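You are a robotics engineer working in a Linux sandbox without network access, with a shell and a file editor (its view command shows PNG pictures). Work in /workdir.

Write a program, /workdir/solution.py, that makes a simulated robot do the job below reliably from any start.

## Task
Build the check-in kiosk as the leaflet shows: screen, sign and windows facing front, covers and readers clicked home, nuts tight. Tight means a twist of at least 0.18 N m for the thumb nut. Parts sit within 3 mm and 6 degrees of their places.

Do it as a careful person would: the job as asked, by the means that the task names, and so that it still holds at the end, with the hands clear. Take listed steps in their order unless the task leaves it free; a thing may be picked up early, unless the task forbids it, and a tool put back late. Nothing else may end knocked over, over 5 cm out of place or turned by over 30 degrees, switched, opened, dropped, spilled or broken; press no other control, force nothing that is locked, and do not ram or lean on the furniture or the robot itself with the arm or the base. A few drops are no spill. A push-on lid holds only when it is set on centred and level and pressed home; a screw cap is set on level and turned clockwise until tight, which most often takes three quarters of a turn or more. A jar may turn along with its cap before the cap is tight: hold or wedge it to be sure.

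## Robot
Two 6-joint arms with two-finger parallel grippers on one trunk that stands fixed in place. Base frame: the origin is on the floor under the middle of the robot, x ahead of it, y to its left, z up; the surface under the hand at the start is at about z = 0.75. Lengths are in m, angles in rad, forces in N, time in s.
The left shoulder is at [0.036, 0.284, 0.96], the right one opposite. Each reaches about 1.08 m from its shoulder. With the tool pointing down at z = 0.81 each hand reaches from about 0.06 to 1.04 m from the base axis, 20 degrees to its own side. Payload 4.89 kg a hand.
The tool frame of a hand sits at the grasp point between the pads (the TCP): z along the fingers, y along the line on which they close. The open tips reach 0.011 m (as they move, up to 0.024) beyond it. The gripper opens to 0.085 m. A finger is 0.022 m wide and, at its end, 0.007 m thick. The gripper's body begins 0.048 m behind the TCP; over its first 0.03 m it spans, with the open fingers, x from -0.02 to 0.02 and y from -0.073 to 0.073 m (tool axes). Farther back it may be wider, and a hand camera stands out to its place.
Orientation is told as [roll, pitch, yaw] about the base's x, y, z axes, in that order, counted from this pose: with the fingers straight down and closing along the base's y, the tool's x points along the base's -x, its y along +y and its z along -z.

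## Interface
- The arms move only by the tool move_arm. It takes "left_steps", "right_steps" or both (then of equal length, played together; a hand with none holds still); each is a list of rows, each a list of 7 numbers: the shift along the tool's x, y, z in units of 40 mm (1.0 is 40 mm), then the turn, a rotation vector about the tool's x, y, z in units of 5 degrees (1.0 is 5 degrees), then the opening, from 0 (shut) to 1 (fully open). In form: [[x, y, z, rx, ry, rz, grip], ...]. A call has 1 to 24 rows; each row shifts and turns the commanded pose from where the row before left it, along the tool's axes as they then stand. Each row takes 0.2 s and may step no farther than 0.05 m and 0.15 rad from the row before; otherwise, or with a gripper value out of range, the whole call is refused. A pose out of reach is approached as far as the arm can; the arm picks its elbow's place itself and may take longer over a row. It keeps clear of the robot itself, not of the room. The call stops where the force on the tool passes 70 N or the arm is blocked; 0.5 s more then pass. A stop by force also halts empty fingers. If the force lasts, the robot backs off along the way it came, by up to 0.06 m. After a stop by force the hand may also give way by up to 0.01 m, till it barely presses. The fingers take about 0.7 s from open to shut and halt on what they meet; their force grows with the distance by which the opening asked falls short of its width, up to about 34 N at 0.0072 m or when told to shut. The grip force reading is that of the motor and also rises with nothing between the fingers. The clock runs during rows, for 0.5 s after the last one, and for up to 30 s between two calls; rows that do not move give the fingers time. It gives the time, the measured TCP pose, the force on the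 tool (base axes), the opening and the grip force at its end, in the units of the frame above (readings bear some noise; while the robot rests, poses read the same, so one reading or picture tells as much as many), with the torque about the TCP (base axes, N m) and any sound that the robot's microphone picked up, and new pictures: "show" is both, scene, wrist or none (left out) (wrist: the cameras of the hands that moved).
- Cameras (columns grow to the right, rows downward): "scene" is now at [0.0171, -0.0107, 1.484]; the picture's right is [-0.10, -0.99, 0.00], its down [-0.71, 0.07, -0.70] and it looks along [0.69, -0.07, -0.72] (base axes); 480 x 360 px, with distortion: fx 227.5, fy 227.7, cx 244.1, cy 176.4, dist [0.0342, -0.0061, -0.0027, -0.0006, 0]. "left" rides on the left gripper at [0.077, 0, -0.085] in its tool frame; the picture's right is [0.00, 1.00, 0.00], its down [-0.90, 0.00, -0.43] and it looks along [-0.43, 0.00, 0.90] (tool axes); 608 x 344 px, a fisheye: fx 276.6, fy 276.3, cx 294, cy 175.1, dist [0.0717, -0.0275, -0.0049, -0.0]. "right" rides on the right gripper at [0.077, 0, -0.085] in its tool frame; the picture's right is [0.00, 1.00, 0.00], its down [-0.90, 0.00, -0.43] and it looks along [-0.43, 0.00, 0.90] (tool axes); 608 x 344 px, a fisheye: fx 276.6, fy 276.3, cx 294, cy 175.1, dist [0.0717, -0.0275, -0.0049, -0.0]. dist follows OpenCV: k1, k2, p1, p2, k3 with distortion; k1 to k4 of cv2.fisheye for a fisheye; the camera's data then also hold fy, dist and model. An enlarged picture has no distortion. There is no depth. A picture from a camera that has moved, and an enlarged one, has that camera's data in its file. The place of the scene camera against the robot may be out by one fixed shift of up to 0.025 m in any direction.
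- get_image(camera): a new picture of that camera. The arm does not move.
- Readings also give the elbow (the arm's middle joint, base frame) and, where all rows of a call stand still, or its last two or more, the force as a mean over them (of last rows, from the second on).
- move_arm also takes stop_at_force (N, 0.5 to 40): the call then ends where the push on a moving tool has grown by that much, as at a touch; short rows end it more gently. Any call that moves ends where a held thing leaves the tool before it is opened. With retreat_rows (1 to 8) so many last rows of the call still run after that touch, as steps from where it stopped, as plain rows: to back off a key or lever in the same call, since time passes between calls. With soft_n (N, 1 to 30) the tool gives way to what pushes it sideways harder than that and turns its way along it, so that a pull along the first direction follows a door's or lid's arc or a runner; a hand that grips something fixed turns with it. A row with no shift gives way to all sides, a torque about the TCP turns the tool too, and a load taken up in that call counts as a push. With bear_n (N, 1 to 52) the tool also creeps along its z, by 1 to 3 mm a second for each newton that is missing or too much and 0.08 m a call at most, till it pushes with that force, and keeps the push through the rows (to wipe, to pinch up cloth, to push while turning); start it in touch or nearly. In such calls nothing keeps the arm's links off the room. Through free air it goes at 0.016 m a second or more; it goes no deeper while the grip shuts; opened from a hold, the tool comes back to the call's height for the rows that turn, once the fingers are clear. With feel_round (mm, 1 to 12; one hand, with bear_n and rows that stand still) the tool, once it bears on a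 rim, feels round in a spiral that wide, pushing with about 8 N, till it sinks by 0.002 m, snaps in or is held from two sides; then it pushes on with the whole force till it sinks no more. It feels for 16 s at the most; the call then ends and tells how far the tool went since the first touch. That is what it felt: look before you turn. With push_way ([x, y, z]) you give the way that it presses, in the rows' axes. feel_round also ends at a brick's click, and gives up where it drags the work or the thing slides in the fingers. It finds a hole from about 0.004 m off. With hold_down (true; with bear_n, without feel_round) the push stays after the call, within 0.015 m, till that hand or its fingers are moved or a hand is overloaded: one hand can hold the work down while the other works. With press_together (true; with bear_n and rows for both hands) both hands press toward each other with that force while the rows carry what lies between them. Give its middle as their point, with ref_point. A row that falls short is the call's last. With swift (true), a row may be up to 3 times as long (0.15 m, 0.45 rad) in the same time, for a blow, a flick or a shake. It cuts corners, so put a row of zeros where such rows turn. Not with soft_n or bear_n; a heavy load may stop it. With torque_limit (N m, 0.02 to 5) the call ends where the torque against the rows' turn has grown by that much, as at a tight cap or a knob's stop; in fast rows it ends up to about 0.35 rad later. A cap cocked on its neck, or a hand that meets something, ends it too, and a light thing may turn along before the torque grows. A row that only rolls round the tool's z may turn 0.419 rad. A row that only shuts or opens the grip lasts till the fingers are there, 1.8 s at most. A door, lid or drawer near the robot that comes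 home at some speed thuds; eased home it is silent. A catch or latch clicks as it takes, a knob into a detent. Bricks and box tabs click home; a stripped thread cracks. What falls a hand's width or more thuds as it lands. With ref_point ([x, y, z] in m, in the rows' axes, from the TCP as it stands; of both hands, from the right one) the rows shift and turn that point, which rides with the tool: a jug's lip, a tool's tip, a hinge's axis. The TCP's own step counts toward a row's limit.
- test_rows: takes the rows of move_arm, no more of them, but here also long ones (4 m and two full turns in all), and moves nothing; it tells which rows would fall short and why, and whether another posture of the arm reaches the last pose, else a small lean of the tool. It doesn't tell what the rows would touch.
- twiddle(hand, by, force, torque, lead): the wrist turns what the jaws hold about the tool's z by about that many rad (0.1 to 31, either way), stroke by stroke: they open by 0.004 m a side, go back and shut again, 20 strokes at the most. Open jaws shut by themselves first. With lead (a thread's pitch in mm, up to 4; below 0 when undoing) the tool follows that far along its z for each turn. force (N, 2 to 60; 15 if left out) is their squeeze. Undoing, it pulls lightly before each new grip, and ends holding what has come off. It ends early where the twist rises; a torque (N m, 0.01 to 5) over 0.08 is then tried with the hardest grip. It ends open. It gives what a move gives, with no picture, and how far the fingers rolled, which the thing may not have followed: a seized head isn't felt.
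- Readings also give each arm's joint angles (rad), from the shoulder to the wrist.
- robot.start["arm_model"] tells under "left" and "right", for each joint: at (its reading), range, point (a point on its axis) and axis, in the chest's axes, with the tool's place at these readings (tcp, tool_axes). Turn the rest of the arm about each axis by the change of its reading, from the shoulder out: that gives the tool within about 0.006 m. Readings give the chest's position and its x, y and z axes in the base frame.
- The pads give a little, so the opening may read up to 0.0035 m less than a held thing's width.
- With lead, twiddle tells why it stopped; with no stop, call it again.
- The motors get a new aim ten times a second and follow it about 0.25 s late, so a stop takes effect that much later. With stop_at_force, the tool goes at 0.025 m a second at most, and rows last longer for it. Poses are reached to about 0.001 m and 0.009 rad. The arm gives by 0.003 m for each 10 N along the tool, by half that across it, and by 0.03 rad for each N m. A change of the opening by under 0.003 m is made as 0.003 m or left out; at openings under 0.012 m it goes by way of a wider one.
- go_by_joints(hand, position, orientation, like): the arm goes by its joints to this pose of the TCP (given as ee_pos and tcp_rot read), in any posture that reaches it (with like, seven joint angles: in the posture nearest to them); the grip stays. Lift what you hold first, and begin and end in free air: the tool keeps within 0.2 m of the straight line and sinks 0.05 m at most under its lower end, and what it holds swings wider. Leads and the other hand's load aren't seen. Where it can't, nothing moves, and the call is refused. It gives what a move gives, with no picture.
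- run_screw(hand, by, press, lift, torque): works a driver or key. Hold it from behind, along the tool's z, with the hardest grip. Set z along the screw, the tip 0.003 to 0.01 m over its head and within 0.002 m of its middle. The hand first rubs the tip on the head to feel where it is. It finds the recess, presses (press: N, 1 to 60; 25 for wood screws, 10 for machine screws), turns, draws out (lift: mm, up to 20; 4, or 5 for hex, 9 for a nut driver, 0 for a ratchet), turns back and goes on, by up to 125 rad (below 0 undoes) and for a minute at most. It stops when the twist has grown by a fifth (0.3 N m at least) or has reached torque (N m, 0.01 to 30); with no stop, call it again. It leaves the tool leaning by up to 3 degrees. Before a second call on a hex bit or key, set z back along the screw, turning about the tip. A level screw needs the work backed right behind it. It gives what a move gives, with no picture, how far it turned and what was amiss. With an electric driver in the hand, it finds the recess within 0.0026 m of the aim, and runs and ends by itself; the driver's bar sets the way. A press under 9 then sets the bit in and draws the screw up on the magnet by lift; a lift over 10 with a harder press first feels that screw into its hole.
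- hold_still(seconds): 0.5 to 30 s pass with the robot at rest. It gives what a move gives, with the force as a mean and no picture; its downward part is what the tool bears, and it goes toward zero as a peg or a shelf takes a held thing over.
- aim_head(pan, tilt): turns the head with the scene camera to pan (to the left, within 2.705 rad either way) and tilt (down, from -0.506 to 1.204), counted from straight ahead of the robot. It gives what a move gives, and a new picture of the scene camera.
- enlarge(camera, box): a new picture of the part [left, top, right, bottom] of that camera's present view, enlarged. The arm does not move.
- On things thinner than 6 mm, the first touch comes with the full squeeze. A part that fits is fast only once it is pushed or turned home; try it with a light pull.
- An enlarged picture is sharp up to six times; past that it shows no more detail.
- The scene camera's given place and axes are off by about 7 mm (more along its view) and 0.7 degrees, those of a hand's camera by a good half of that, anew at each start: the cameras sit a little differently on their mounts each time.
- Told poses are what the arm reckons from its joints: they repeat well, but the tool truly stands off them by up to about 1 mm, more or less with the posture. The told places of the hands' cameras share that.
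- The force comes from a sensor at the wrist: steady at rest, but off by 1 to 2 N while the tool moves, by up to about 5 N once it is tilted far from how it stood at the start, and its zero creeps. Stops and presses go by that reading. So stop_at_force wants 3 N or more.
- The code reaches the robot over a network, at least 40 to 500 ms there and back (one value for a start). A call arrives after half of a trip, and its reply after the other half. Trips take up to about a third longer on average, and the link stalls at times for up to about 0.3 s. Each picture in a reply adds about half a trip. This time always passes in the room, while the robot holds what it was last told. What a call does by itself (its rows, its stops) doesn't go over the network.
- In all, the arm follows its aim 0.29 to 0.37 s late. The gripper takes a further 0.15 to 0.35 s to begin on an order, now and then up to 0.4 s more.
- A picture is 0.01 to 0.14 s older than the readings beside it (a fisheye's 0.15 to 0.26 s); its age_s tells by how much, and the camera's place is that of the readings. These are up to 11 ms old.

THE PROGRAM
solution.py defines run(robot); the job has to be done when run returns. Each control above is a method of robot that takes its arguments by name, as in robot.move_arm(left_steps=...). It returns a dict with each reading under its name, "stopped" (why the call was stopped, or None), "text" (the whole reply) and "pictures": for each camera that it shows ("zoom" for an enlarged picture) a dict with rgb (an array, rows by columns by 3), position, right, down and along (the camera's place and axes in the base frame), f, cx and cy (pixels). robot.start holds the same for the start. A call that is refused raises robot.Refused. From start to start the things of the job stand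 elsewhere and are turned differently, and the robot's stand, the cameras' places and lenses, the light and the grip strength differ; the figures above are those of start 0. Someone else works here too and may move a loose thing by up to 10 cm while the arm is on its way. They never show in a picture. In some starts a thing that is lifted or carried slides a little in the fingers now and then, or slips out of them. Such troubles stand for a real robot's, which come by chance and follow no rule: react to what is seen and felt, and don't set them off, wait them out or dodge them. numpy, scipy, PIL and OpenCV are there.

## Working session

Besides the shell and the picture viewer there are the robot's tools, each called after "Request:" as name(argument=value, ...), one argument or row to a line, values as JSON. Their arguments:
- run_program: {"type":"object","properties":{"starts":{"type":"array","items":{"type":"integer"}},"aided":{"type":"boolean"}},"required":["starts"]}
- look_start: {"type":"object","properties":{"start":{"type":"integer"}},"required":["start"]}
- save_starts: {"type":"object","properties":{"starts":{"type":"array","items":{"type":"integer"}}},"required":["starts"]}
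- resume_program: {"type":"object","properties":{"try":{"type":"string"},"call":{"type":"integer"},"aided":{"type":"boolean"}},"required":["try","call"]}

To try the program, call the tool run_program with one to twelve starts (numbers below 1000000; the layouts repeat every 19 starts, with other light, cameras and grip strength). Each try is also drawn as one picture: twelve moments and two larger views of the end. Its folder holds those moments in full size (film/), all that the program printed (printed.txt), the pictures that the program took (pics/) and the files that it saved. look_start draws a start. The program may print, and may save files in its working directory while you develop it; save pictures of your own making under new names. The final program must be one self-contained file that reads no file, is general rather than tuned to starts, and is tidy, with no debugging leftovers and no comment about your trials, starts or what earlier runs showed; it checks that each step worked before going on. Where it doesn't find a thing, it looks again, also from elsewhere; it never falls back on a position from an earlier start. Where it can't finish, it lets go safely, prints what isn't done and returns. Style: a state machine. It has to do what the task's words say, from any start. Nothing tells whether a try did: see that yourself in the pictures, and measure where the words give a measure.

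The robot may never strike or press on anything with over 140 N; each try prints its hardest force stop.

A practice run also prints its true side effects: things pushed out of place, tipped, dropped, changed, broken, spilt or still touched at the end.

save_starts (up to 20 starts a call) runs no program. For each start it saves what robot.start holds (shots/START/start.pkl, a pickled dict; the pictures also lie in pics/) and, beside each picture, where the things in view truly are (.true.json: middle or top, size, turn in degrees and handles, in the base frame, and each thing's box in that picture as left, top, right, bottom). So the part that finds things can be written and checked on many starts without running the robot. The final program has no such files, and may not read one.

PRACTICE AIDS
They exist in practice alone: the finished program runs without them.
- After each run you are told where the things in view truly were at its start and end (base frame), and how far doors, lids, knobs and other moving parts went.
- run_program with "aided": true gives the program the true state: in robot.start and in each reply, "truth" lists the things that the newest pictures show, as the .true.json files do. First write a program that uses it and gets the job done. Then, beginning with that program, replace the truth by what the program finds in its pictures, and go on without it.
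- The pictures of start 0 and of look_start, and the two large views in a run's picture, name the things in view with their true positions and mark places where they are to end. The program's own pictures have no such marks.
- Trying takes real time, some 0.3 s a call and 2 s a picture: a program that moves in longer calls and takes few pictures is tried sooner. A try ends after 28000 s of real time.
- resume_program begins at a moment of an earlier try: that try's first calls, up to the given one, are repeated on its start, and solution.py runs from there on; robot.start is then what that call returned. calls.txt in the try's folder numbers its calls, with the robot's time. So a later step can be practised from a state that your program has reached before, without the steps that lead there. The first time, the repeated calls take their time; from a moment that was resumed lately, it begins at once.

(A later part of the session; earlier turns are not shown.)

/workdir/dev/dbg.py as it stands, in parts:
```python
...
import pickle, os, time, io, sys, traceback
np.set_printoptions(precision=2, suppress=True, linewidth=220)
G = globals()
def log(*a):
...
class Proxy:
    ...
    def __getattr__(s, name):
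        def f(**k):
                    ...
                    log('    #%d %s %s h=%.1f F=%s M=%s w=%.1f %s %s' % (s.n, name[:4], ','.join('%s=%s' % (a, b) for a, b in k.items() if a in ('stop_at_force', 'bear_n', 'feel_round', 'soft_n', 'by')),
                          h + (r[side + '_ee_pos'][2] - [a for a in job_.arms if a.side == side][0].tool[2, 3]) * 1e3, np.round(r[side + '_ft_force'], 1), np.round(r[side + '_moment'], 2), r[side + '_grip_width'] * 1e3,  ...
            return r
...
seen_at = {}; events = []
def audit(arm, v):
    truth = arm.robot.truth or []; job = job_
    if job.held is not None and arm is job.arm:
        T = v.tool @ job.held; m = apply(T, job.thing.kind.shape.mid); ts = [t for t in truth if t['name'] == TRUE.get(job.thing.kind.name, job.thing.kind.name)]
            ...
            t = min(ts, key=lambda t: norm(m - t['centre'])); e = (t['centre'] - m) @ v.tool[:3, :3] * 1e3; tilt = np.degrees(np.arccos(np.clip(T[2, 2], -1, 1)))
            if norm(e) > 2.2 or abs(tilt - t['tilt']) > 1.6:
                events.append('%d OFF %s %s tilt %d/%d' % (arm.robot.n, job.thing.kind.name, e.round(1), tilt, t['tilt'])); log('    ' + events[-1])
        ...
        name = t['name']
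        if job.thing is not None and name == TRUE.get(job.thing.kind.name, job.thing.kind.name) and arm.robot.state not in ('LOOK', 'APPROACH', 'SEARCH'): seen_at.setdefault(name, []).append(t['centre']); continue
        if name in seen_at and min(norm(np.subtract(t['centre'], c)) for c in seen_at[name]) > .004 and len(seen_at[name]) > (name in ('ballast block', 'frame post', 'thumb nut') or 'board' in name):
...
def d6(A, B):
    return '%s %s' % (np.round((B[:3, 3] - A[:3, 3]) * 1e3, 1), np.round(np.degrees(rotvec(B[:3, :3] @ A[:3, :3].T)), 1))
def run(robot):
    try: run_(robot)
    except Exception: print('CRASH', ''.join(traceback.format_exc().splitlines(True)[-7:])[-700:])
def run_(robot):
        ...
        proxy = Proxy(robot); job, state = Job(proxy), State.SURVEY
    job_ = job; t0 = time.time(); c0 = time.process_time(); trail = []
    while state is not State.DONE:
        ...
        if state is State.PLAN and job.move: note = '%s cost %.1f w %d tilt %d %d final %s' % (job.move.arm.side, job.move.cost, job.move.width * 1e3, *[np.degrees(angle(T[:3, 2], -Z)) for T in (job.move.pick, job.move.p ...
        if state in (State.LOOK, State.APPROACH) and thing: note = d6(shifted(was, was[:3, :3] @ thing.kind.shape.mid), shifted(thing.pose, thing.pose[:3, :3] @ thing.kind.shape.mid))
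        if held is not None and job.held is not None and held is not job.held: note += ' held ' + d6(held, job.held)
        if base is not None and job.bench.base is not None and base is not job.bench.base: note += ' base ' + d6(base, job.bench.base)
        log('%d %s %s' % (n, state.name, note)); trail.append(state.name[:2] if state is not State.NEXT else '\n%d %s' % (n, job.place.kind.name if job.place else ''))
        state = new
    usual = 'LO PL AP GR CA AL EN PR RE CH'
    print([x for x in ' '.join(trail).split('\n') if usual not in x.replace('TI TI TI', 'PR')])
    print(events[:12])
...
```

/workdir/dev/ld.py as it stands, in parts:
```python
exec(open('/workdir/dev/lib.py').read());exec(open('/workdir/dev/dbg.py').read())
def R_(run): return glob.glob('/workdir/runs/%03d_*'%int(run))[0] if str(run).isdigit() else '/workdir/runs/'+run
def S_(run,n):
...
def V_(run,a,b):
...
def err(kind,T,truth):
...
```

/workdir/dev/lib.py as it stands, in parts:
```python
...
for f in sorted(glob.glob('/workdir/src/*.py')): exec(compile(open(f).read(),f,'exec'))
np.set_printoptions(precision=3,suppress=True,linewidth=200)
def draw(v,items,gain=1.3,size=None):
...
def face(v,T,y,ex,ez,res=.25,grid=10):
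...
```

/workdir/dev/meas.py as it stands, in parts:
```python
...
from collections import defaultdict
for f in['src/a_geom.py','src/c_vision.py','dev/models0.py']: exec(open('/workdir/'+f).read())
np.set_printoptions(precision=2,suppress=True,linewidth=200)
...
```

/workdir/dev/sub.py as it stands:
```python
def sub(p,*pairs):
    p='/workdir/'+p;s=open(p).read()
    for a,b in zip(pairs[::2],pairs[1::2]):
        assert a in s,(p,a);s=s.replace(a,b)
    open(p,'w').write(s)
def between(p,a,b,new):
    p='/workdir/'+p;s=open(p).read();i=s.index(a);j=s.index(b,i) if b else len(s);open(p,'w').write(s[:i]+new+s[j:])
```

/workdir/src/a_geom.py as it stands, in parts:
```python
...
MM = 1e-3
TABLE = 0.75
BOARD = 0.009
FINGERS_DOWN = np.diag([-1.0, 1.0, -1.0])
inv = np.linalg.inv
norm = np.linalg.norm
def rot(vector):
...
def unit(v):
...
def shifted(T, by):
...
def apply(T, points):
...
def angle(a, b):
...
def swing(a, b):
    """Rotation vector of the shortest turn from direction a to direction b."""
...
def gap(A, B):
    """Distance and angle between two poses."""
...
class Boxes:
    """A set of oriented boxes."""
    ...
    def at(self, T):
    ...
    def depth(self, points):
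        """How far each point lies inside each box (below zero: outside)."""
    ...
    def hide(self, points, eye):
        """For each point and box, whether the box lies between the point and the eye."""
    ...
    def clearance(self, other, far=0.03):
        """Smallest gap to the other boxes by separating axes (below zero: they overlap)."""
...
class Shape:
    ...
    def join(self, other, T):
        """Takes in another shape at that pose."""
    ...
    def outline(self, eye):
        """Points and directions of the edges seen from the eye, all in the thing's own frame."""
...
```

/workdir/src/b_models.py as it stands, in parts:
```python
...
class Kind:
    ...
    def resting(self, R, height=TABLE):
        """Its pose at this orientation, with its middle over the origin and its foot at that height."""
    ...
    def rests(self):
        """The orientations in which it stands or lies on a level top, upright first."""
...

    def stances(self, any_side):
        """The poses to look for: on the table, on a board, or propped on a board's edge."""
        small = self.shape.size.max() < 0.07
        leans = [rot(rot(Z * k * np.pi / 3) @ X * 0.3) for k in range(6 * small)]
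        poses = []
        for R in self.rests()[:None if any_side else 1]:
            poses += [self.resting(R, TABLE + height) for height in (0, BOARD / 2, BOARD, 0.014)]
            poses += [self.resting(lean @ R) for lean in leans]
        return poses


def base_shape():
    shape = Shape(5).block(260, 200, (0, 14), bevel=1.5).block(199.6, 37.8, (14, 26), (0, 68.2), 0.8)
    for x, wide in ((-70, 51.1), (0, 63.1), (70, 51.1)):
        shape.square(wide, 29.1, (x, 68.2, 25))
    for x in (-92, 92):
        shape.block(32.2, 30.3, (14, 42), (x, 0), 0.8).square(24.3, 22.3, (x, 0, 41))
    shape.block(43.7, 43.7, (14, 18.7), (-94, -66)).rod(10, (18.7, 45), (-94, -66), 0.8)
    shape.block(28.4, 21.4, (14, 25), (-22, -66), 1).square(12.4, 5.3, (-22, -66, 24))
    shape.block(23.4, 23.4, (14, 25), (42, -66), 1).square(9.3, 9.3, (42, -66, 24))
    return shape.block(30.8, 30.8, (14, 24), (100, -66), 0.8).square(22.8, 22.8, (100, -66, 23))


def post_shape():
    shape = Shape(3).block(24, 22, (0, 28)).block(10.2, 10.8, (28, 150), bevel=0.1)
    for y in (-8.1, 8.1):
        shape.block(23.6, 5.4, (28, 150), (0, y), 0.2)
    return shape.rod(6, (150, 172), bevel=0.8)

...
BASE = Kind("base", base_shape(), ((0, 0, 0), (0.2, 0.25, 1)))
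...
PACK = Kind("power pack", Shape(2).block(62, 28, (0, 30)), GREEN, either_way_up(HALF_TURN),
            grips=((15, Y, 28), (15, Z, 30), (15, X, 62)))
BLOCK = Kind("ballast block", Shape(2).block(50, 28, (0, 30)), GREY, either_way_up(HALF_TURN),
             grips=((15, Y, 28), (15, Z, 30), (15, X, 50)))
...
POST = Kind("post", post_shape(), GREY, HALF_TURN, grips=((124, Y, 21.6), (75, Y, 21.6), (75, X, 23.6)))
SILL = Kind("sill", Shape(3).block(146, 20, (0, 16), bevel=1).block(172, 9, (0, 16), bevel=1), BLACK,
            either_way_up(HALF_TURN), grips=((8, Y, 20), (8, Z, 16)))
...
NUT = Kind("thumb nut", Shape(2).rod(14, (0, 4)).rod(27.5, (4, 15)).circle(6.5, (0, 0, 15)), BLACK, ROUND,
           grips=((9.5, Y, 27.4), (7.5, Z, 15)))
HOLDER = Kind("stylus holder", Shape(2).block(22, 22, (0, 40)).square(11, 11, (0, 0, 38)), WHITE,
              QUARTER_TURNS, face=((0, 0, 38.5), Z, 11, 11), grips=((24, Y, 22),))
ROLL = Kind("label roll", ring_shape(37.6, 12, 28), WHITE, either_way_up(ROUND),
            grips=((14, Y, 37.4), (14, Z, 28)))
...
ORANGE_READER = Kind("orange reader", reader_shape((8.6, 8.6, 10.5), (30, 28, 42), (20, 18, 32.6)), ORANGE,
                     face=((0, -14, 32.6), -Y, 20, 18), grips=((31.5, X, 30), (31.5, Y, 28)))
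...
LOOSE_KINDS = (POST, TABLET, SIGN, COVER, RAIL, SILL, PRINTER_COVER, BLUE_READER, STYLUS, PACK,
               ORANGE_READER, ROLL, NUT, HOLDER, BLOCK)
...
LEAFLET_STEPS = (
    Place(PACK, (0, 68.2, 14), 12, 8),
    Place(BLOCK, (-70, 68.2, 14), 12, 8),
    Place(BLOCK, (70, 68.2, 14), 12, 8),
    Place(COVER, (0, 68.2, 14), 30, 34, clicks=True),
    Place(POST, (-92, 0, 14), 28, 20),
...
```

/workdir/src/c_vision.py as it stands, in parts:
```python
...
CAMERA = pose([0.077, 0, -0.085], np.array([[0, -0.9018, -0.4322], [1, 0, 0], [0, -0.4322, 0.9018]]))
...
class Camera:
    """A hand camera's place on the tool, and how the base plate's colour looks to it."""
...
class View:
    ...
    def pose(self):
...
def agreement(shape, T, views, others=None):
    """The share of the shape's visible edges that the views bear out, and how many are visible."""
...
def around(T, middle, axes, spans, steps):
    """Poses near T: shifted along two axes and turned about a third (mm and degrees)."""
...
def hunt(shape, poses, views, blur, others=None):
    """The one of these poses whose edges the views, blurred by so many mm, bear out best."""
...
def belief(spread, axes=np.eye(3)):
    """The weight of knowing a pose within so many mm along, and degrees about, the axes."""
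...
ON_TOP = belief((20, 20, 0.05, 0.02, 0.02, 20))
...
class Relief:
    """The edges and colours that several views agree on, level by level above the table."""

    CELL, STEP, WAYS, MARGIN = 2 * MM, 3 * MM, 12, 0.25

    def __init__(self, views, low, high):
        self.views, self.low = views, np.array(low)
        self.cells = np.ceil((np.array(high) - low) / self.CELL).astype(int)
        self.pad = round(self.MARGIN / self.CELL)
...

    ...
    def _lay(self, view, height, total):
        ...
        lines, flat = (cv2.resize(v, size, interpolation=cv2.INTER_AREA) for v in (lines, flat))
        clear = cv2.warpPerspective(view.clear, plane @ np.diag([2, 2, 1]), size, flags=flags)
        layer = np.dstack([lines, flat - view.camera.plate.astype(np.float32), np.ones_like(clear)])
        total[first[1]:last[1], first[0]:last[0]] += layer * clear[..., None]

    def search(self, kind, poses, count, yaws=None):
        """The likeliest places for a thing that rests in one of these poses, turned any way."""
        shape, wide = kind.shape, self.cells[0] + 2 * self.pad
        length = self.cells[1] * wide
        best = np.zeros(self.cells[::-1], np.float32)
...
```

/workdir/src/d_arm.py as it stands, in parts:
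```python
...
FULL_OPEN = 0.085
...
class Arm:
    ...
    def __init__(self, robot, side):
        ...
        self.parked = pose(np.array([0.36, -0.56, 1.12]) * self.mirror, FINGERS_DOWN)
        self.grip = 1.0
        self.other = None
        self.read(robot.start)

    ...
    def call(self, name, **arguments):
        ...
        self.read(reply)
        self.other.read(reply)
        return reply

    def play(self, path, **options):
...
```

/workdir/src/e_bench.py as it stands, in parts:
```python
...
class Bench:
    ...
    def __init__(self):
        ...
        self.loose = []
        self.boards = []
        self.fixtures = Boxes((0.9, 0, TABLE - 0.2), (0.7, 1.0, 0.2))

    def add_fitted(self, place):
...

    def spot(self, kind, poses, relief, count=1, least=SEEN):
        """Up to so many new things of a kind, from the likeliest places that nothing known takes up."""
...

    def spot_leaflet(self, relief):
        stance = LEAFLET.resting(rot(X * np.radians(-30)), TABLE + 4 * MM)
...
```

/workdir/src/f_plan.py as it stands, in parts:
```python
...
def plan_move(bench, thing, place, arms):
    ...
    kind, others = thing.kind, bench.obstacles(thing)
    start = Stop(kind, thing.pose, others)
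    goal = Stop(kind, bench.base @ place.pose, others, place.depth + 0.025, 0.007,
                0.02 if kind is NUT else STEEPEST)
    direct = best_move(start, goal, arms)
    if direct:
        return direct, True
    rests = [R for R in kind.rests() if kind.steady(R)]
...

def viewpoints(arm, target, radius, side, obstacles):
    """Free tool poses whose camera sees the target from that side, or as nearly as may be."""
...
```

View /workdir/v/a.png

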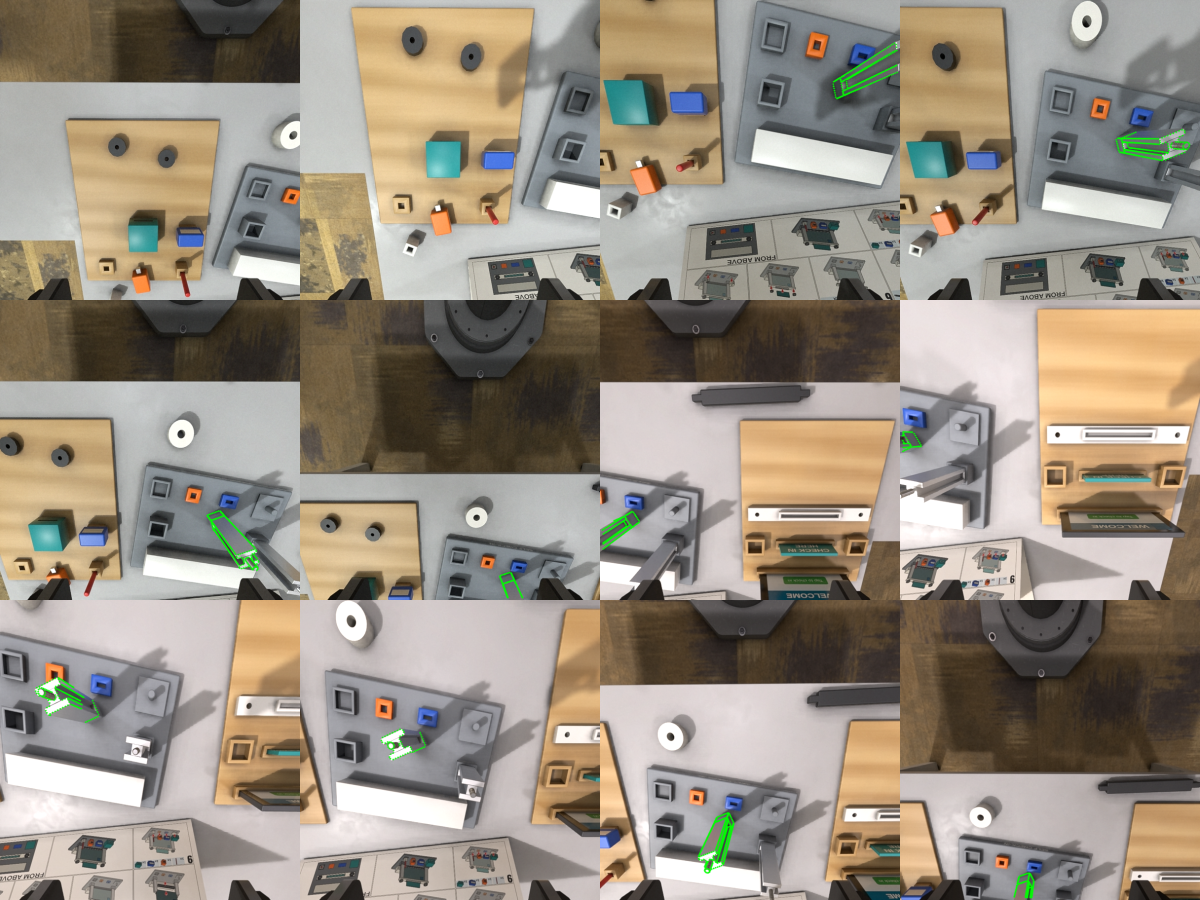

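```bash
cd /workdir; cat > /tmp/p.py <<'EOF'
exec(open('/workdir/dev/sub.py').read())
# ---- models
between('src/b_models.py','    def stances(self, any_side):','def base_shape','''    def stances(self, any_side):
        """The poses to look for at first: on the table, on a board, or propped on a board's edge."""
        small = self.shape.size.max() < 0.07
        leans = [rot(rot(Z * k * np.pi / 3) @ X * 0.3) for k in range(6 * small)]
        poses = []
        for R in self.rests()[:None if any_side else 1]:
            poses += [self.resting(R, TABLE + height) for height in (0, BOARD / 2, BOARD, 0.014)]
            poses += [self.resting(lean @ R) for lean in leans]
        return poses

    def falls(self):
        """The poses to look for after a fall: on any side, on top of things or leaning on them."""
        poses, sizes = [], []
        for R in self.rests():
            size = np.abs(R) @ self.shape.size
            if len(self.shape.solids) == 1 and any(np.isclose(size[2], other[2]) for other in sizes):
                continue
            sizes.append(size)
            poses += [self.resting(R, TABLE + height) for height in np.arange(0, 0.055, 0.0045)]
            for axis, length in ((Y, max(size[0], size[2])), (X, max(size[1], size[2]))):
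                step = min(0.012 / length, 0.27)
                for lean in np.arange(step, min(0.09 / length, 0.8), step):
                    poses += [self.resting(rot(axis * lean * way) @ R, TABLE + height)
                              for way in (1, -1) for height in (0.002, 0.012)]
        return poses


''')
# ---- vision
sub('src/c_vision.py','''    """The edges and colours that several views agree on, level by level above the table."""
''','''    """The edges and colours that several views agree on, level by level above the table.

    What the known solids take up or hide is left out.
    """
''','''    def __init__(self, views, low, high):
        self.views, self.low = views, np.array(low)
''','''    def __init__(self, views, low, high, known=Boxes()):
        self.views, self.low, self.known = views, np.array(low), known.corners().reshape(-1, 8, 3)
''','''size, flags=flags)
        layer =''','''size, flags=flags)
        above = self.known[self.known[..., 2].max(1) > height - self.STEP] - eye[:3, 3]
        drop = eye[2, 3] - height
        shadows = eye[:2, 3] + above[..., :2] * drop / np.clip(-above[..., 2:], 0.03, drop)
        for corners in np.round((shadows - self.low) / self.CELL - first).astype(np.int32):
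            hull = cv2.convexHull(corners)
            cv2.polylines(cv2.fillConvexPoly(clear, hull, 0), [hull], True, 0, 2)
        layer =''')
open('/workdir/src/c_vision.py','a').write('''

def slide(shape, T, tool, views, others):
    """The pose of a part that was at T between the pads, and may have slid or swung there since."""
    axes = tool[:3, :3]
    x, y, z = axes.T
    turn = min(np.degrees(3 * MM / norm(shape.size)), 2.5)
    poses = around(T, apply(tool, 0.01 * Z), (x, z, y), (12, 18, 11 * turn), (1.2, 1.2, turn))
    firm, loose = belief((0.5, 0.7, 0.5, 0.3, 0.5, 0.4), axes), belief((5, 0.7, 5, 0.3, 8, 0.4), axes)
    guesses = [(0.12 if len(views) < 2 else 0.01, T, firm), (0, T, loose),
               (-0.02, hunt(shape, poses, views, 0.5, others), loose)]
    fits = [(bonus, fit(shape, guess, views, (2, 1.5, 1, 1), others, weight)) for bonus, guess, weight in guesses]
    return max(fits, key=lambda entry: entry[0] + agreement(shape, entry[1], views, others)[0])[1]
''')
# ---- arm
sub('src/d_arm.py','''        self.grip = 1.0
''','''        self.grip = 1.0
        self.heard = ""
''','''        self.other.read(reply)
''','''        self.other.read(reply)
        self.heard += reply.get("heard") or ""
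''')
# ---- bench
between('src/e_bench.py','    def spot(self, kind','    def spot_leaflet','''    def spot(self, kind, poses, relief, count=1, spare=2):
        """Up to so many new things of a kind, from the likeliest places that nothing known takes up."""
        known, found = self.obstacles(), []
        for _, T in relief.search(kind, poses, 20 + 3 * spare):
            if len(found) < count + spare and kind.shape.solids.at(T).clearance(known) > -0.01:
                found.append(examine(kind, T, relief.views, known))
        things = []
        for score, T in sorted(found, key=lambda entry: -entry[0]):
            thing = Thing(kind, T)
            mistaken = any(other.kind is kind and norm(other.middle - thing.middle) < 8 * MM for other in self.mirages)
            if score > SEEN and len(things) < count and not mistaken and thing.boxes.clearance(known) > -5 * MM:
                things.append(thing)
                known += thing.boxes
        return things

    def spot_parts(self, relief):
        """Adds the parts that are still wanted but not known."""
        for kind in LOOSE_KINDS:
            if self.missing(kind) > 0:
                any_side = kind in (PACK, BLOCK, HOLDER, ORANGE_READER, ROLL)
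                self.loose += self.spot(kind, kind.stances(any_side), relief, self.missing(kind))

''')
sub('src/e_bench.py','''        self.boards = []
''','''        self.boards = []
        self.mirages = []
''')
# ---- plan
between('src/f_plan.py','def viewpoints(',None,'''def viewpoints(arm, target, sides, obstacles):
    """Free tool poses whose camera sees the target from these sides, in their order."""
    hand, now = hand_boxes(FULL_OPEN), arm.joints(arm.tool)
    ray = CAMERA[:3, :3] @ (0, -np.sin(0.2), np.cos(0.2))
    obstacles += arm.other.body()
    for side, distance in itertools.product(sides, (0.23, 0.3, 0.37)):
        eye, options = target + side * distance, []
        for yaw in np.radians(np.arange(0, 360, 30)):
            axes = rot(Z * yaw) @ FINGERS_DOWN
            axes = rot(swing(axes @ ray, -side)) @ axes
            T = pose(eye - axes @ CAMERA[:3, 3], axes)
            if arm.reaches(T, -0.1):
                roll = arm.joints(T)["roll"] - (now["roll"] if now else 0)
                options.append((angle(axes[:, 2], -Z) + 0.15 * abs(roll), T))
        for cost, T in sorted(options, key=lambda option: option[0]):
            if cost < 1.3 and (hand.at(T) + arm.link_boxes(T)).clearance(obstacles, 0.04) > 0.03:
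                yield T
                break


def open_sides(arm, target, radius, side, obstacles):
    """Directions from the target that nothing screens: that side first, then ever nearer to overhead."""
    easiest = unit(unit((arm.shoulder - target) * (1, 1, 0)) * 0.4 + Z)
    screens = obstacles[obstacles.depth(target[None])[0] < -radius / 4]
    sides = (unit(unit(side) * (1 - blend) + easiest * blend) for blend in (0, 0.25, 0.5, 0.75))
    return [side for side in sides if not screens.hide(target[None], target + 0.25 * side).any()] + [easiest]


def telling_sides(shape, T, tool, screens):
    """Directions from a held part, those first from which a second camera tells best how it has slid."""
    middle, (x, y, z) = apply(T, shape.mid), tool[:3, :3].T

    def knowledge(eye):
        points, along, _ = shape.outline(apply(inv(T), eye))
        points, along = apply(T, points), along @ T[:3, :3].T
        way = unit(np.cross(along, points - eye))
        J = np.c_[way @ x, way @ z, np.cross(points - middle, way) @ y * 2 / norm(shape.size)]
        J = J[~screens.hide(points, eye).any(1)]
        return J.T @ J

    own = knowledge(apply(tool, CAMERA[:3, 3]))
    sides = [unit(rot(Z * k * np.pi / 8) @ X + rise * Z) for k in range(16) for rise in (0.45, 0.8, 1.3)]
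    return sorted(sides, key=lambda side: -np.linalg.eigvalsh(0.3 * own + knowledge(middle + 0.27 * side))[0])
''')
sub('src/f_plan.py','''    start = Stop(kind, thing.pose, others)
    goal = Stop(kind, bench.base @ place.pose, others, place.depth + 0.025, 0.007,
                0.02 if kind is NUT else STEEPEST)
''','''    goal = Stop(kind, bench.base @ place.pose, others, place.depth + 0.025, 0.007,
                0.02 if kind is NUT else STEEPEST)
    half_in = norm((thing.middle - apply(goal.pose, kind.shape.mid))[:2]) < 0.01
    start = Stop(kind, thing.pose, others, max(RISE, goal.rise * half_in), 0.007 if half_in else 0.012)
''')
EOF
python /tmp/p.py; cat > src/g_task.py <<'EOF'


# ---------------------------------------------------------------- the state machine

SURVEY_HEIGHT = 1.07
SURVEY_COLUMNS = {"right": (-0.64, -0.47, -0.3, -0.13), "left": (0.55, 0.38, 0.21, 0.04)}
SEARCH_RADII = (0.24, 0.36, 2.0, 2.0)
VISITS = 16
NUT_TORQUE = 0.28


class State(enum.Enum):
    SURVEY = enum.auto()
    CALIBRATE = enum.auto()
    NEXT = enum.auto()
    SEARCH = enum.auto()
    LOOK = enum.auto()
    PLAN = enum.auto()
    APPROACH = enum.auto()
    GRASP = enum.auto()
    CARRY = enum.auto()
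    LAY_DOWN = enum.auto()
    FIND_BASE = enum.auto()
    ALIGN = enum.auto()
    ENTER = enum.auto()
    PRESS = enum.auto()
    BACK_OUT = enum.auto()
    TIGHTEN = enum.auto()
    RELEASE = enum.auto()
    CHECK = enum.auto()
    FINISH = enum.auto()
    GIVE_UP = enum.auto()
    DONE = enum.auto()


class Job:
    """Each state is the method of the same name: it does its work and gives the next state."""

    def __init__(self, robot):
        right, left = self.arms = Arm(robot, "right"), Arm(robot, "left")
        right.other, left.other = left, right
        self.bench = Bench()
        self.views = []
        self.place = self.thing = self.move = self.arm = self.held = self.lost_at = None
        self.final = self.home = False
        self.misses = self.misfits = 0
        self.visits = collections.Counter()

    def step(self, state):
        self.visits[state] += 1
        if self.visits[state] > (3 if state is State.SURVEY else VISITS):
            return State.GIVE_UP
        if self.held is not None and not self.holding():
            self.thing.pose, self.held = self.arm.tool @ self.held, None
            return State.GIVE_UP if state is State.GIVE_UP else State.SEARCH
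        return getattr(self, state.name.lower())()

    # ---- moving and looking

    def holding(self):
        return self.arm.width > self.move.width - min(5 * MM, self.move.width / 2)

    def load(self, arm):
        """The solids of what this hand holds, in its tool's frame."""
        return self.thing.kind.shape.solids.at(self.held) if arm is self.arm and self.held is not None else Boxes()

    def obstacles(self, arm):
        """What this hand has to keep clear of."""
        if self.held is None:
            return self.bench.obstacles()
        return self.bench.obstacles(self.thing) + self.load(arm.other).at(arm.other.tool)

    def travel(self, arm, goal):
        """Takes the hand, with what it holds, to the goal by a free way."""
        load = self.load(arm)
        corners = plan_path(arm, goal, self.obstacles(arm), load)
        return corners is not None and not arm.go(*corners, step=0.03 if len(load) else 0.045)["stopped"]

    def parked(self, arm):
        return gap(arm.tool, arm.parked)[0] < 0.01

    def park(self, arm):
        return self.parked(arm) or self.travel(arm, arm.parked)

    def take_up(self, arm, target, sides, obstacles):
        """Takes the camera to the first of these sides of the target that it can get to."""
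        for T in itertools.islice(viewpoints(arm, target, sides, obstacles), 8):
            if self.travel(arm, T):
                arm.open(FULL_OPEN)
                return True
        return False

    def watch(self, arm, target, radius, side):
        """A view of the target from about that side, in a list that is empty where there is no way to it."""
        obstacles = self.obstacles(arm)
        arrived = self.take_up(arm, target, open_sides(arm, target, radius, side, obstacles), obstacles)
        return [arm.look(target, radius)] if arrived else []

    def sweep(self, arms, middle=Z, radius=np.inf):
        """Views of the table from above, all over or round one spot."""
        views = []
        for arm in arms:
            spots = [(x, y) for i, y in enumerate(SURVEY_COLUMNS[arm.side])
                     for x in (0.52, 0.65, 0.78, 0.9)[::(-1) ** i]]
            for spot in spots:
                if norm(spot - middle[:2] - (0.04, 0)) < radius:
                    T = pose((*spot, SURVEY_HEIGHT), FINGERS_DOWN)
                    while not arm.reaches(T):
                        T = shifted(T, 0.01 * unit((arm.shoulder - T[:3, 3]) * (1, 1, 0)))
                    if self.park(arm.other) and self.travel(arm, T):
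                        arm.open(FULL_OPEN)
                        views.append(arm.look(apply(arm.tool, (0.03, 0, 0.3)), 0.23))
        return views

    # ---- finding things

    def survey(self):
        for arm in self.arms:
            arm.go(shifted(arm.tool, Z * (SURVEY_HEIGHT + 0.03 - arm.tool[2, 3])))
        self.views = self.sweep(self.arms)
        return State.CALIBRATE

    def calibrate(self):
        bench, found = self.bench, []
        for arm in self.arms[::-1]:
            own = [view for view in self.views if view.camera is arm.camera]
            relief = Relief(own, (0.4, -0.35), (1.0, 0.3))
            base = relief.search(BASE, [BASE.resting(np.eye(3))], 1)[0][1]
            self.park(arm.other)
            views = []
            for yaw, lean, distance in ((0, 0.25, 0.38), (0, 0.7, 0.36), (1.4, 0.65, 0.38), (1.6, 0.1, 0.31),
                                        (-1.6, 0.1, 0.36), (-1.4, 0.65, 0.36), (2.5 * arm.mirror[1], 0.3, 0.32)):
                nearer = unit((arm.shoulder - base[:3, 3]) * (1, 1, 0)) * 0.02
                poses = (arm.aim(base[:3, 3] + k * nearer, distance, yaw, lean, 0.25) for k in range(8))
                T = next(filter(arm.reaches, poses), None)
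                if T is not None and not arm.go(T, rest=3)["stopped"]:
                    views.append(arm.look(base[:3, 3], 0.16))
            arm.go(shifted(arm.tool, Z * max(SURVEY_HEIGHT - arm.tool[2, 3], 0.01)))
            bench.base = calibrate(arm.camera, views, base)
            found.append(agreement(BASE.shape, bench.base, views)[0])
        if min(found) < 0.55:
            for arm in self.arms:
                arm.camera = Camera()
            bench.base = None
            return State.SURVEY
        relief = Relief(self.views, *WORK_AREA)
        bench.spot_leaflet(relief)
        bench.spot_parts(relief)
        bench.spot_boards(self.views)
        return State.NEXT

    def next(self):
        self.visits.clear()
        self.bench.mirages.clear()
        self.place = next((place for place in LEAFLET_STEPS if place not in self.bench.fitted), None)
        if self.place is None:
            return State.FINISH
        self.move = self.lost_at = None
        self.home, self.misses = False, 0
        goal = apply(self.bench.base, self.place.pose[:3, 3])
        things = [thing for thing in self.bench.loose if thing.kind is self.place.kind]
        return self.choose(min(things, key=lambda thing: norm(thing.middle - goal), default=None))

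    def choose(self, thing):
        self.thing = thing
        if thing is None:
            return State.SEARCH
        self.arm = min(self.arms, key=lambda arm: norm(arm.shoulder - thing.middle))
        return State.LOOK

    def search(self):
        bench, kind = self.bench, self.place.kind
        if self.thing is not None:
            bench.loose.remove(self.thing)
            self.lost_at = self.thing.middle if self.misses == 0 else self.lost_at
        if self.misses == len(SEARCH_RADII):
            return State.GIVE_UP
        middle, radius = (Z, 2.0) if self.lost_at is None else (self.lost_at, SEARCH_RADII[self.misses])
        self.misses += 1
        views = self.sweep(sorted(self.arms, key=self.parked), middle, radius)
        low, high = (np.clip(middle[:2] + way * radius, *WORK_AREA) for way in (-1, 1))
        found = bench.spot(kind, kind.falls(), Relief(views, low, high, bench.obstacles()), spare=8)
        bench.loose += found
        return self.choose(found[0] if found else None)

    def look(self):
        arm, thing, kind = self.arm, self.thing, self.thing.kind
        self.park(arm.other)
        others = self.bench.obstacles(thing)
        radius = norm(kind.shape.size) / 2 + 0.025
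        toward = unit((arm.shoulder - thing.middle) * (1, 1, 0))
        views = []
        for turn in (-1.2, 1.2):
            views += self.watch(arm, thing.middle, radius, rot(Z * turn) @ toward + 1.4 * Z)
        T = settle(kind, thing.pose, views, others)
        if likelihood(kind, T, views, others) < SEEN:
            self.bench.mirages += [thing] * (self.misses > 0)
            return State.SEARCH
        tried = [-Z]
        for guess in T @ np.array(kind.alike) if kind.face else ():
            normal = guess[:3, :3] @ kind.face[1]
            if max(np.dot(tried, normal)) < 0.7 and print_contrast(kind, guess, views, others) is None:
                if facing(kind, T, views, others)[1]:
                    break
                tried.append(normal)
                views += self.watch(arm, thing.middle, radius, normal + 0.8 * Z)
        thing.pose = settle(kind, facing(kind, T, views, others)[0], views, others)
        self.views, self.misses = views, 0
        return self.accept() if self.home and self.in_place() else State.PLAN

    def find_base(self):
        bench = self.bench
        arm = self.arm.other
        views = [view for turn in (-1, 0, 1) for view in self.watch(
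            arm, bench.base[:3, 3], 0.3, rot(Z * turn) @ unit((arm.shoulder - bench.base[:3, 3]) * (1, 1, 0)) + 1.4 * Z)]
        T = hunt(bench.kiosk, around(bench.base, bench.base[:3, 3], (X, Y, Z), (112, 112, 30), (4, 4, 2)), views, 2)
        T = fit(bench.kiosk, T, views, (5, 4, 3, 2, 1.5, 1), weight=ON_TOP)
        if agreement(bench.kiosk, T, views)[0] > agreement(bench.kiosk, bench.base, views)[0]:
            bench.base = T
        self.park(arm)
        return State.CARRY

    # ---- picking up and carrying

    def plan(self):
        self.move, self.final = plan_move(self.bench, self.thing, self.place, (self.arm, self.arm.other))
        if self.move is None:
            return State.LOOK if self.visits[State.PLAN] < 3 else State.GIVE_UP
        if self.move.arm is not self.arm:
            self.arm = self.move.arm
            return State.LOOK
        return State.APPROACH

    def above_pick(self):
        return shifted(self.move.pick, way_up(self.move.pick) * self.move.start.rise)

    def approach(self):
        arm, thing, move = self.arm, self.thing, self.move
        shape, others = thing.kind.shape, self.bench.obstacles(thing)
        if not self.travel(arm, self.above_pick()):
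            return State.LOOK
        arm.open(move.width + move.start.opening)
        views = [arm.look(thing.middle, norm(shape.size) / 2 + 0.015)]
        T = settle(thing.kind, thing.pose, self.views + views, others)
        if agreement(shape, T, views, others)[0] < 0.3:
            return State.LOOK
        move.pick = T @ inv(thing.pose) @ move.pick
        thing.pose = T
        return State.GRASP

    def grasp(self):
        arm, thing, move = self.arm, self.thing, self.move
        above = self.above_pick()
        arm.go(above, rest=0)
        if not arm.go(move.pick, step=0.005, stop_at_force=6)["stopped"]:
            arm.open(0)
            if abs(arm.width - move.width + 1.5 * MM) < 3.5 * MM:
                self.held, self.misfits, self.home = inv(move.pick) @ thing.pose, 0, False
                stuck = arm.go(above, step=0.008, stop_at_force=15)["stopped"]
                if stuck and self.holding() and self.final and gap(arm.tool, self.target(0))[0] < self.place.depth:
                    return State.TIGHTEN if thing.kind is NUT else State.PRESS
                if not self.holding() or (not stuck and arm.width < move.width + 1.2 * MM):
                    return State.CARRY
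                arm.go(move.pick, step=0.004, stop_at_force=4)
                self.held = None
            arm.open(move.width + move.start.opening)
        arm.go(above, step=0.01)
        return State.LOOK

    def target(self, height):
        """The tool pose that holds the part so high above where the move ends."""
        goal = self.bench.base @ self.place.pose if self.final else self.move.end.pose
        kind = self.thing.kind
        if kind.round:
            planned = self.move.put @ self.held
            upright = Z if planned[:3, 2] @ goal[:3, 2] > 0 else -Z
            axes = rot(swing(planned[:3, 2], goal[:3, :3] @ upright)) @ planned[:3, :3]
            T = pose(apply(goal, kind.shape.mid) - axes @ kind.shape.mid, axes) @ inv(self.held)
        else:
            T = min(goal @ kind.same @ inv(self.held), key=lambda T: gap(T, self.move.put)[1])
        return shifted(T, Z * height)

    def carry(self):
        if not (self.park(self.arm.other) and self.travel(self.arm, self.target(self.move.end.rise))):
            return State.CARRY
        return State.ALIGN if self.final else State.LAY_DOWN

    def follow(self, views):
        """Updates how the part sits between the pads."""
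        tool = self.arm.tool
        self.held = inv(tool) @ slide(self.thing.kind.shape, tool @ self.held, tool, views,
                                      self.bench.obstacles(self.thing))

    def lay_down(self):
        arm, shape = self.arm, self.thing.kind.shape
        self.follow([arm.look(apply(arm.tool @ self.held, shape.mid), norm(shape.size) / 2 + 0.015)])
        arm.go(self.target(0.008), step=0.005, stop_at_force=4)
        if self.holding():
            arm.go(self.target(-0.006), step=0.0008, stop_at_force=3)
        if not self.holding():
            return State.LAY_DOWN
        self.let_go()
        return State.LOOK

    def let_go(self):
        arm, move = self.arm, self.move
        self.thing.pose, self.held = arm.tool @ self.held, None
        arm.open(max(move.width + move.end.opening, 0.014))
        arm.go(shifted(arm.tool, way_up(arm.tool) * min(move.end.rise, 0.06)), step=0.008)

    # ---- fitting

    def height(self):
        """How far above its seat the part is."""
        return self.arm.tool[2, 3] - self.target(0)[2, 3]

    def down(self):
        return [float(v) for v in -self.arm.tool[2, :3]]

    def second_view(self, target, screens):
        """The other hand's view, set right by the kiosk in it, in a list that is empty where that hand is away."""
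        bench, helper = self.bench, self.arm.other
        if self.parked(helper):
            return []
        view = helper.look(target, norm(self.thing.kind.shape.size) / 2 + 0.05)
        seen = fit(bench.kiosk, bench.base, [view], (3, 2, 1.5, 1, 1), screens, belief((2, 2, 2, 0.3, 0.3, 0.3)))
        view.tool = bench.base @ inv(seen) @ view.tool
        return [view]

    def align(self):
        arm, bench, place, shape = self.arm, self.bench, self.place, self.thing.kind.shape
        if self.parked(arm.other):
            T, obstacles = arm.tool @ self.held, self.obstacles(arm.other)
            sides = telling_sides(shape, T, arm.tool, bench.obstacles(self.thing) + arm.body())
            self.take_up(arm.other, apply(T, shape.mid) - 0.02 * Z, sides, obstacles + arm.body(self.target(0)))
        for above, radius, spread in ((25 * MM, 0.14, (3, 3, 1, 0.1, 0.1, 2)),
                                      (12 * MM, norm(shape.size[:2]) / 2 + 0.03, (1, 1, 0.2, 0.05, 0.05, 0.2))):
            if arm.go(self.target(place.depth + above), step=0.01)["stopped"] or not self.holding():
                return State.BACK_OUT
            entry = apply(bench.base @ place.pose, (place.depth + above) * Z)
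            view, load = arm.look(entry, radius), self.load(arm).at(arm.tool)
            bench.base = fit(bench.kiosk, bench.base, [view], (3, 2, 1.5, 1, 1), load, belief(spread))
            if agreement(bench.kiosk, bench.base, [view], load)[0] < 0.3:
                return State.FIND_BASE
            self.follow([view] + self.second_view((entry + apply(arm.tool @ self.held, shape.mid)) / 2, load))
        arm.go(self.target(place.depth + 4 * MM), step=0.004)
        return State.ENTER

    def feel(self):
        self.arm.play([self.arm.tool] * 2, bear_n=8, feel_round=3, push_way=self.down())

    def enter(self):
        arm, place = self.arm, self.place
        free, arm.heard = arm.force, ""
        arm.go(self.target(place.depth - 3.5 * MM), step=0.001)
        if arm.force[2] - free[2] > 3.5 and self.holding():
            self.feel()
        if self.height() > place.depth - 2 * MM:
            return State.BACK_OUT
        return State.TIGHTEN if place.kind is NUT else State.PRESS

    def press(self):
        arm, place = self.arm, self.place
        if self.height() > 4 * MM:
            arm.go(shifted(arm.tool, -Z * (self.height() - 2 * MM)), step=0.004, rest=0, stop_at_force=8)
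        for push in (place.push, place.push + 14):
            if not self.holding():
                break
            arm.play([arm.tool] * 8, bear_n=push, push_way=self.down())
            self.home = "snap" in arm.heard if place.clicks else self.height() < 2.5 * MM
            if self.home:
                return State.RELEASE
        return State.BACK_OUT

    def back_out(self):
        """Draws a part that does not go in up again, to try anew or to grip it anew."""
        arm, move = self.arm, self.move
        arm.go(shifted(arm.tool, Z * 3 * MM), step=0.002)
        free = shifted(arm.tool, Z * max(move.end.rise - self.height(), 0))
        if arm.go(free, step=0.005, stop_at_force=12)["stopped"] and self.holding():
            arm.play([arm.tool] * 8, bear_n=self.place.push, push_way=self.down())
            self.home = self.place.kind is not NUT
            return State.RELEASE
        self.misfits += 1
        if self.misfits < 3:
            return State.ALIGN
        move.end, move.put, self.final = move.start, move.pick, False
        return State.CARRY

    def tighten(self):
        arm, move = self.arm, self.move
        height = self.height()
        self.thing.pose, self.held = arm.tool @ self.held, inv(move.put) @ move.end.pose
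        far, turn = gap(arm.tool, self.target(height))
        if far > 1.2 * MM or turn > 0.025:
            arm.open(move.width + 0.01)
            arm.go(self.target(height), step=0.002)
            arm.open(0)
        for _ in range(5):
            reason = arm.call("twiddle", hand=arm.side, by=31, force=20, torque=NUT_TORQUE, lead=1)["stopped"]
            if reason:
                break
        self.home = "torque" in (reason or "")
        self.let_go()
        return State.CHECK

    def release(self):
        self.let_go()
        return State.CHECK

    def in_place(self):
        kind, goal = self.place.kind, self.bench.base @ self.place.pose
        T = self.thing.pose
        turn = (min(angle(T[:3, 2], (goal @ S)[:3, 2]) for S in kind.same) if kind.round
                else min(gap(T, goal @ S)[1] for S in kind.same))
        return norm(self.thing.middle - apply(goal, kind.shape.mid)) < 2.5 * MM and turn < np.radians(4.5)

    def check(self):
        arm, bench, place, thing = self.arm, self.bench, self.place, self.thing
        shape = place.kind.shape
        views = [arm.look(thing.middle, max(norm(shape.size) / 2 + 0.03, 0.07))]
        bench.base = fit(bench.kiosk, bench.base, views, (2, 1.5, 1, 1), thing.boxes,
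                         belief((1, 1, 0.3, 0.05, 0.05, 0.3)))
        views += self.second_view(thing.middle, thing.boxes)
        self.park(arm.other)
        goal, others = bench.base @ place.pose, bench.obstacles(thing)
        poses = around(goal, goal[:3, 3], (Z, goal[:3, 0], Y), (25, 12, 0), (1, 1, 1))
        guesses = (0.08, goal), (0, hunt(shape, poses, views, 0.5, others))
        fits = [(bonus, fit(shape, T, views, (2, 1.5, 1, 1), others, belief((1, 1, 3, 1, 1, 2))))
                for bonus, T in guesses]
        thing.pose = max(fits, key=lambda entry: entry[0] + agreement(shape, entry[1], views, others)[0])[1]
        seen = agreement(shape, thing.pose, views, others)[0] > SEEN
        return self.accept() if self.home and seen and self.in_place() else State.LOOK

    def accept(self):
        self.bench.loose.remove(self.thing)
        self.bench.add_fitted(self.place)
        return State.NEXT

    def finish(self):
        for arm in self.arms:
            self.park(arm)
        return State.DONE

    def give_up(self):
        if self.held is not None:
            self.move.end, self.move.put, self.final = self.move.start, self.move.pick, False
            self.carry()
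            self.lay_down()
        print("Not done:", ", ".join(place.kind.name for place in LEAFLET_STEPS if place not in self.bench.fitted))
        return State.FINISH


def run(robot):
    job, state = Job(robot), State.SURVEY
    while state is not State.DONE:
        state = job.step(state)
EOF
python - <<'EOF'
exec(open('/workdir/dev/sub.py').read())
sub('dev/dbg.py','''def run(robot):
    try''','''_follow = Job.follow
def follow_(self, views):
    was = self.held; _follow(self, views); sh = self.thing.kind.shape; o = self.bench.obstacles(self.thing); M = pose(sh.mid); tool = self.arm.tool
    log('    follow', ' '.join('%.2f>%.2f/%d' % (agreement(sh, tool @ was, [v], o)[0], *agreement(sh, tool @ self.held, [v], o)) for v in views), d6(was @ M, self.held @ M),
        'kiosk', ' '.join('%.2f/%d' % agreement(self.bench.kiosk, self.bench.base, [v], self.load(self.arm).at(tool)) for v in views))
    audit(self.arm, views[0], True)
Job.follow = follow_
_in_place = Job.in_place
def in_place_(self):
    r = _in_place(self); M = pose(self.thing.kind.shape.mid); goal = self.bench.base @ self.place.pose
    log('    in_place', r, d6(min(goal @ self.thing.kind.same, key=lambda T: gap(T, self.thing.pose)[1]) @ M, self.thing.pose @ M)); return r
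Job.in_place = in_place_
def run(robot):
    try''','def audit(arm, v):','def audit(arm, v, held=False):','if job.held is not None and arm is job.arm:','if held:',
"if norm(e) > 2.2 or abs(tilt - t['tilt']) > 1.6:","if norm(e) > 2.5 or abs(tilt - t['tilt']) % 178 > 2.1:",
"'stopped'] or '').replace(","'stopped'] or '').replace('stopped in row ', '').replace(",
"arm.robot.state not in ('LOOK', 'APPROACH', 'SEARCH')","(arm.robot.state not in ('LOOK', 'APPROACH') or job.visits[State.GRASP])",
"usual = 'LO PL AP GR CA AL EN PR RE CH'","usual = ('LO PL AP GR CA AL EN PR RE CH ', 'LO PL AP GR CA AL EN TI CH ', 'LO PL AP GR CA LA LO PL AP GR CA AL EN PR RE CH ')",
"if usual not in x.replace('TI TI TI', 'PR')])","if x[x.find('LO'):].replace('LO PL LO', 'LO') not in usual][1:])",
"if state in (State.LOOK, State.APPROACH) and thing:","if state in (State.LOOK, State.APPROACH) and thing and new is not State.SEARCH:",
"        if held is not None and job.held is not None and held is not job.held: note += ' held ' + d6(held, job.held)\n","        if state is State.SEARCH and job.thing: note = 'found %s up %s' % (job.thing.middle.round(3), job.thing.pose[2, :3])\n",
"    job_ = job;","    for o, k, v in ((job, 'lost_at', None), (job, 'home', False), (job, 'misses', 0), (job, 'misfits', 0), (job.bench, 'mirages', []), (job.arms[0], 'heard', ''), (job.arms[1], 'heard', '')): o.__dict__.setdefault(k, v)\n    job_ = job;",
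"np.set_printoptions(precision=2,","np.set_printoptions(precision=3,")
EOF
cat > /tmp/t.py <<'EOF'
exec(open('/workdir/dev/ld.py').read())
for r,a,b_,kind in (('019_start3',274,301,POST),('019_start0',114,130,PACK),('019_start0',296,316,SILL),('019_start0',407,427,NUT),('019_start2',341,361,NUT)):
    job,_=S_(r,b_);V=V_(r,a,b_);b=job.bench;b.mirages=[]
    if job.thing: b.loose.remove(job.thing)
    m=np.mean([v.tool[:3,3] for v in V],0);t=time.time();R=Relief(V,m[:2]-.24,m[:2]+.24,b.obstacles());known=b.obstacles();P=kind.falls()
    C=R.search(kind,P,5);print(kind.name,len(V),len(P),time.time()-t)
    for s,T in C:
        sc,T2=examine(kind,T,V,known)
        print('  ',round(s),apply(T,kind.shape.mid),T[2,:3].round(1),round(kind.shape.solids.at(T).clearance(known),3),round(sc,2),err(kind,T2,sum([v.truth for v in V],[])))
EOF
OMP_NUM_THREADS=1 python /tmp/t.py
```

```text
post 12 236 10.399620771408081
   159 [ 0.779 -0.025  0.793] [-1.  0.  0.] -0.003 0.3 [ 64.8 -15.5 -59.4] tilt 2.4/0 yaw -29.5
   155 [ 0.775 -0.047  0.793] [-1.  0.  0.] -0.003 0.29 [ 60.9 -35.6 -58.7] tilt 2.5/0 yaw -5.1
   154 [ 0.781 -0.011  0.793] [-1.  0.  0.] -0.003 0.32 [ 65.6  -1.7 -57.5] tilt 3.2/0 yaw 21.5
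   146 [ 0.771 -0.061  0.793] [-1.  0.  0.] -0.002 0.37 [ 58.6 -49.1 -61.7] tilt 4.7/0 yaw -19.1
   143 [0.785 0.009 0.793] [-1.  0.  0.] -0.003 0.27 [ 26.9 -56.1 -58.7] tilt 1.2/0 yaw -24.8
power pack 8 119 3.4498677253723145
   218 [ 0.544 -0.241  0.764] [0. 1. 0.] -0.0 0.74 [0.1 0.3 0.3] tilt 0.3/90 yaw -0.3
   124 [ 0.528 -0.247  0.764] [0. 1. 0.] -0.0 0.46 [-15.5  -6.5   0.2] tilt 0.5/90 yaw -0.5
   123 [ 0.558 -0.235  0.764] [0. 1. 0.] -0.012 0.41 [11.8  5.5  0.4] tilt 0.5/90 yaw 0.1
   110 [ 0.542 -0.255  0.784] [-0.7  0.7  0. ] 0.002 0.08 [ -2.5 -13.5  19.1] tilt 43.5/90 yaw -11.5
   107 [ 0.556 -0.251  0.784] [-0.7  0.   0.7] 0.002 0.18 [13.1 -9.7 20.8] tilt 43.2/90 yaw -19.3
sill 10 98 5.7569756507873535
   208 [0.619 0.386 0.758] [0. 0. 1.] -0.0 0.82 [0.6 1.5 0.6] tilt 0.2/0 yaw -0.0
   174 [0.605 0.394 0.758] [0. 0. 1.] -0.0 0.63 [-9.7  7.7  0.7] tilt 0.1/0 yaw 0.0
   169 [0.635 0.376 0.758] [0. 0. 1.] -0.003 0.6 [16.5 -8.1  0.7] tilt 0.0/0 yaw 0.0
   161 [0.703 0.24  0.774] [0.  0.5 0.9] -0.015 0.47 [  86.2 -144.6   13.4] tilt 34.4/0 yaw 31.1
   159 [0.591 0.4   0.762] [0.  0.3 1. ] 0.002 0.57 [-23.9  16.2   0.7] tilt 0.0/0 yaw 0.0
thumb nut 10 87 2.392510175704956
   136 [ 0.566 -0.341  0.773] [0. 1. 0.] -0.0 0.54 [-1.2  3.8  0.3] tilt 7.7/90 yaw 3.0
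   132 [ 0.58  -0.155  0.766] [0.  1.  0.3] -0.009 0.28 [ 12.8 192.1 -10.6] tilt 12.0/90 yaw -3.3
   130 [ 0.58  -0.173  0.766] [0.  1.  0.3] -0.008 0.27 [ 13.5 175.5 -12.8] tilt 13.0/90 yaw -3.4
   127 [ 0.582 -0.191  0.766] [0.  1.  0.3] -0.009 0.27 [ 15.1 154.5 -12.5] tilt 16.5/90 yaw -7.3
   118 [ 0.71  -0.169  0.813] [0. 1. 0.] -0.0 0.29 [143.7 178.8  42.9] tilt 4.2/90 yaw -0.8
thumb nut 10 87 2.6093242168426514
   209 [ 0.592 -0.27   0.766] [0. 0. 1.] 0.0 0.75 [0.1 0.6 0.3] tilt 0.8/0 yaw 22.7
   127 [ 0.61  -0.078  0.776] [0.  1.  0.3] -0.003 0.25 [ 17.7 195.5  13.9] tilt 14.3/0 yaw -39.3
   121 [ 0.624 -0.094  0.8  ] [0. 1. 0.] 0.002 0.35 [ 34.  177.5  30.8] tilt 7.6/0 yaw -38.5
   120 [ 0.708 -0.068  0.818] [0. 1. 0.] 0.004 0.31 [116.5 207.4  46.7] tilt 5.4/0 yaw -38.6
   118 [ 0.766 -0.13   0.779] [-0.3  1.   0. ] 0.001 0.34 [174.8 143.1  12.2] tilt 15.5/0 yaw -37.2
```

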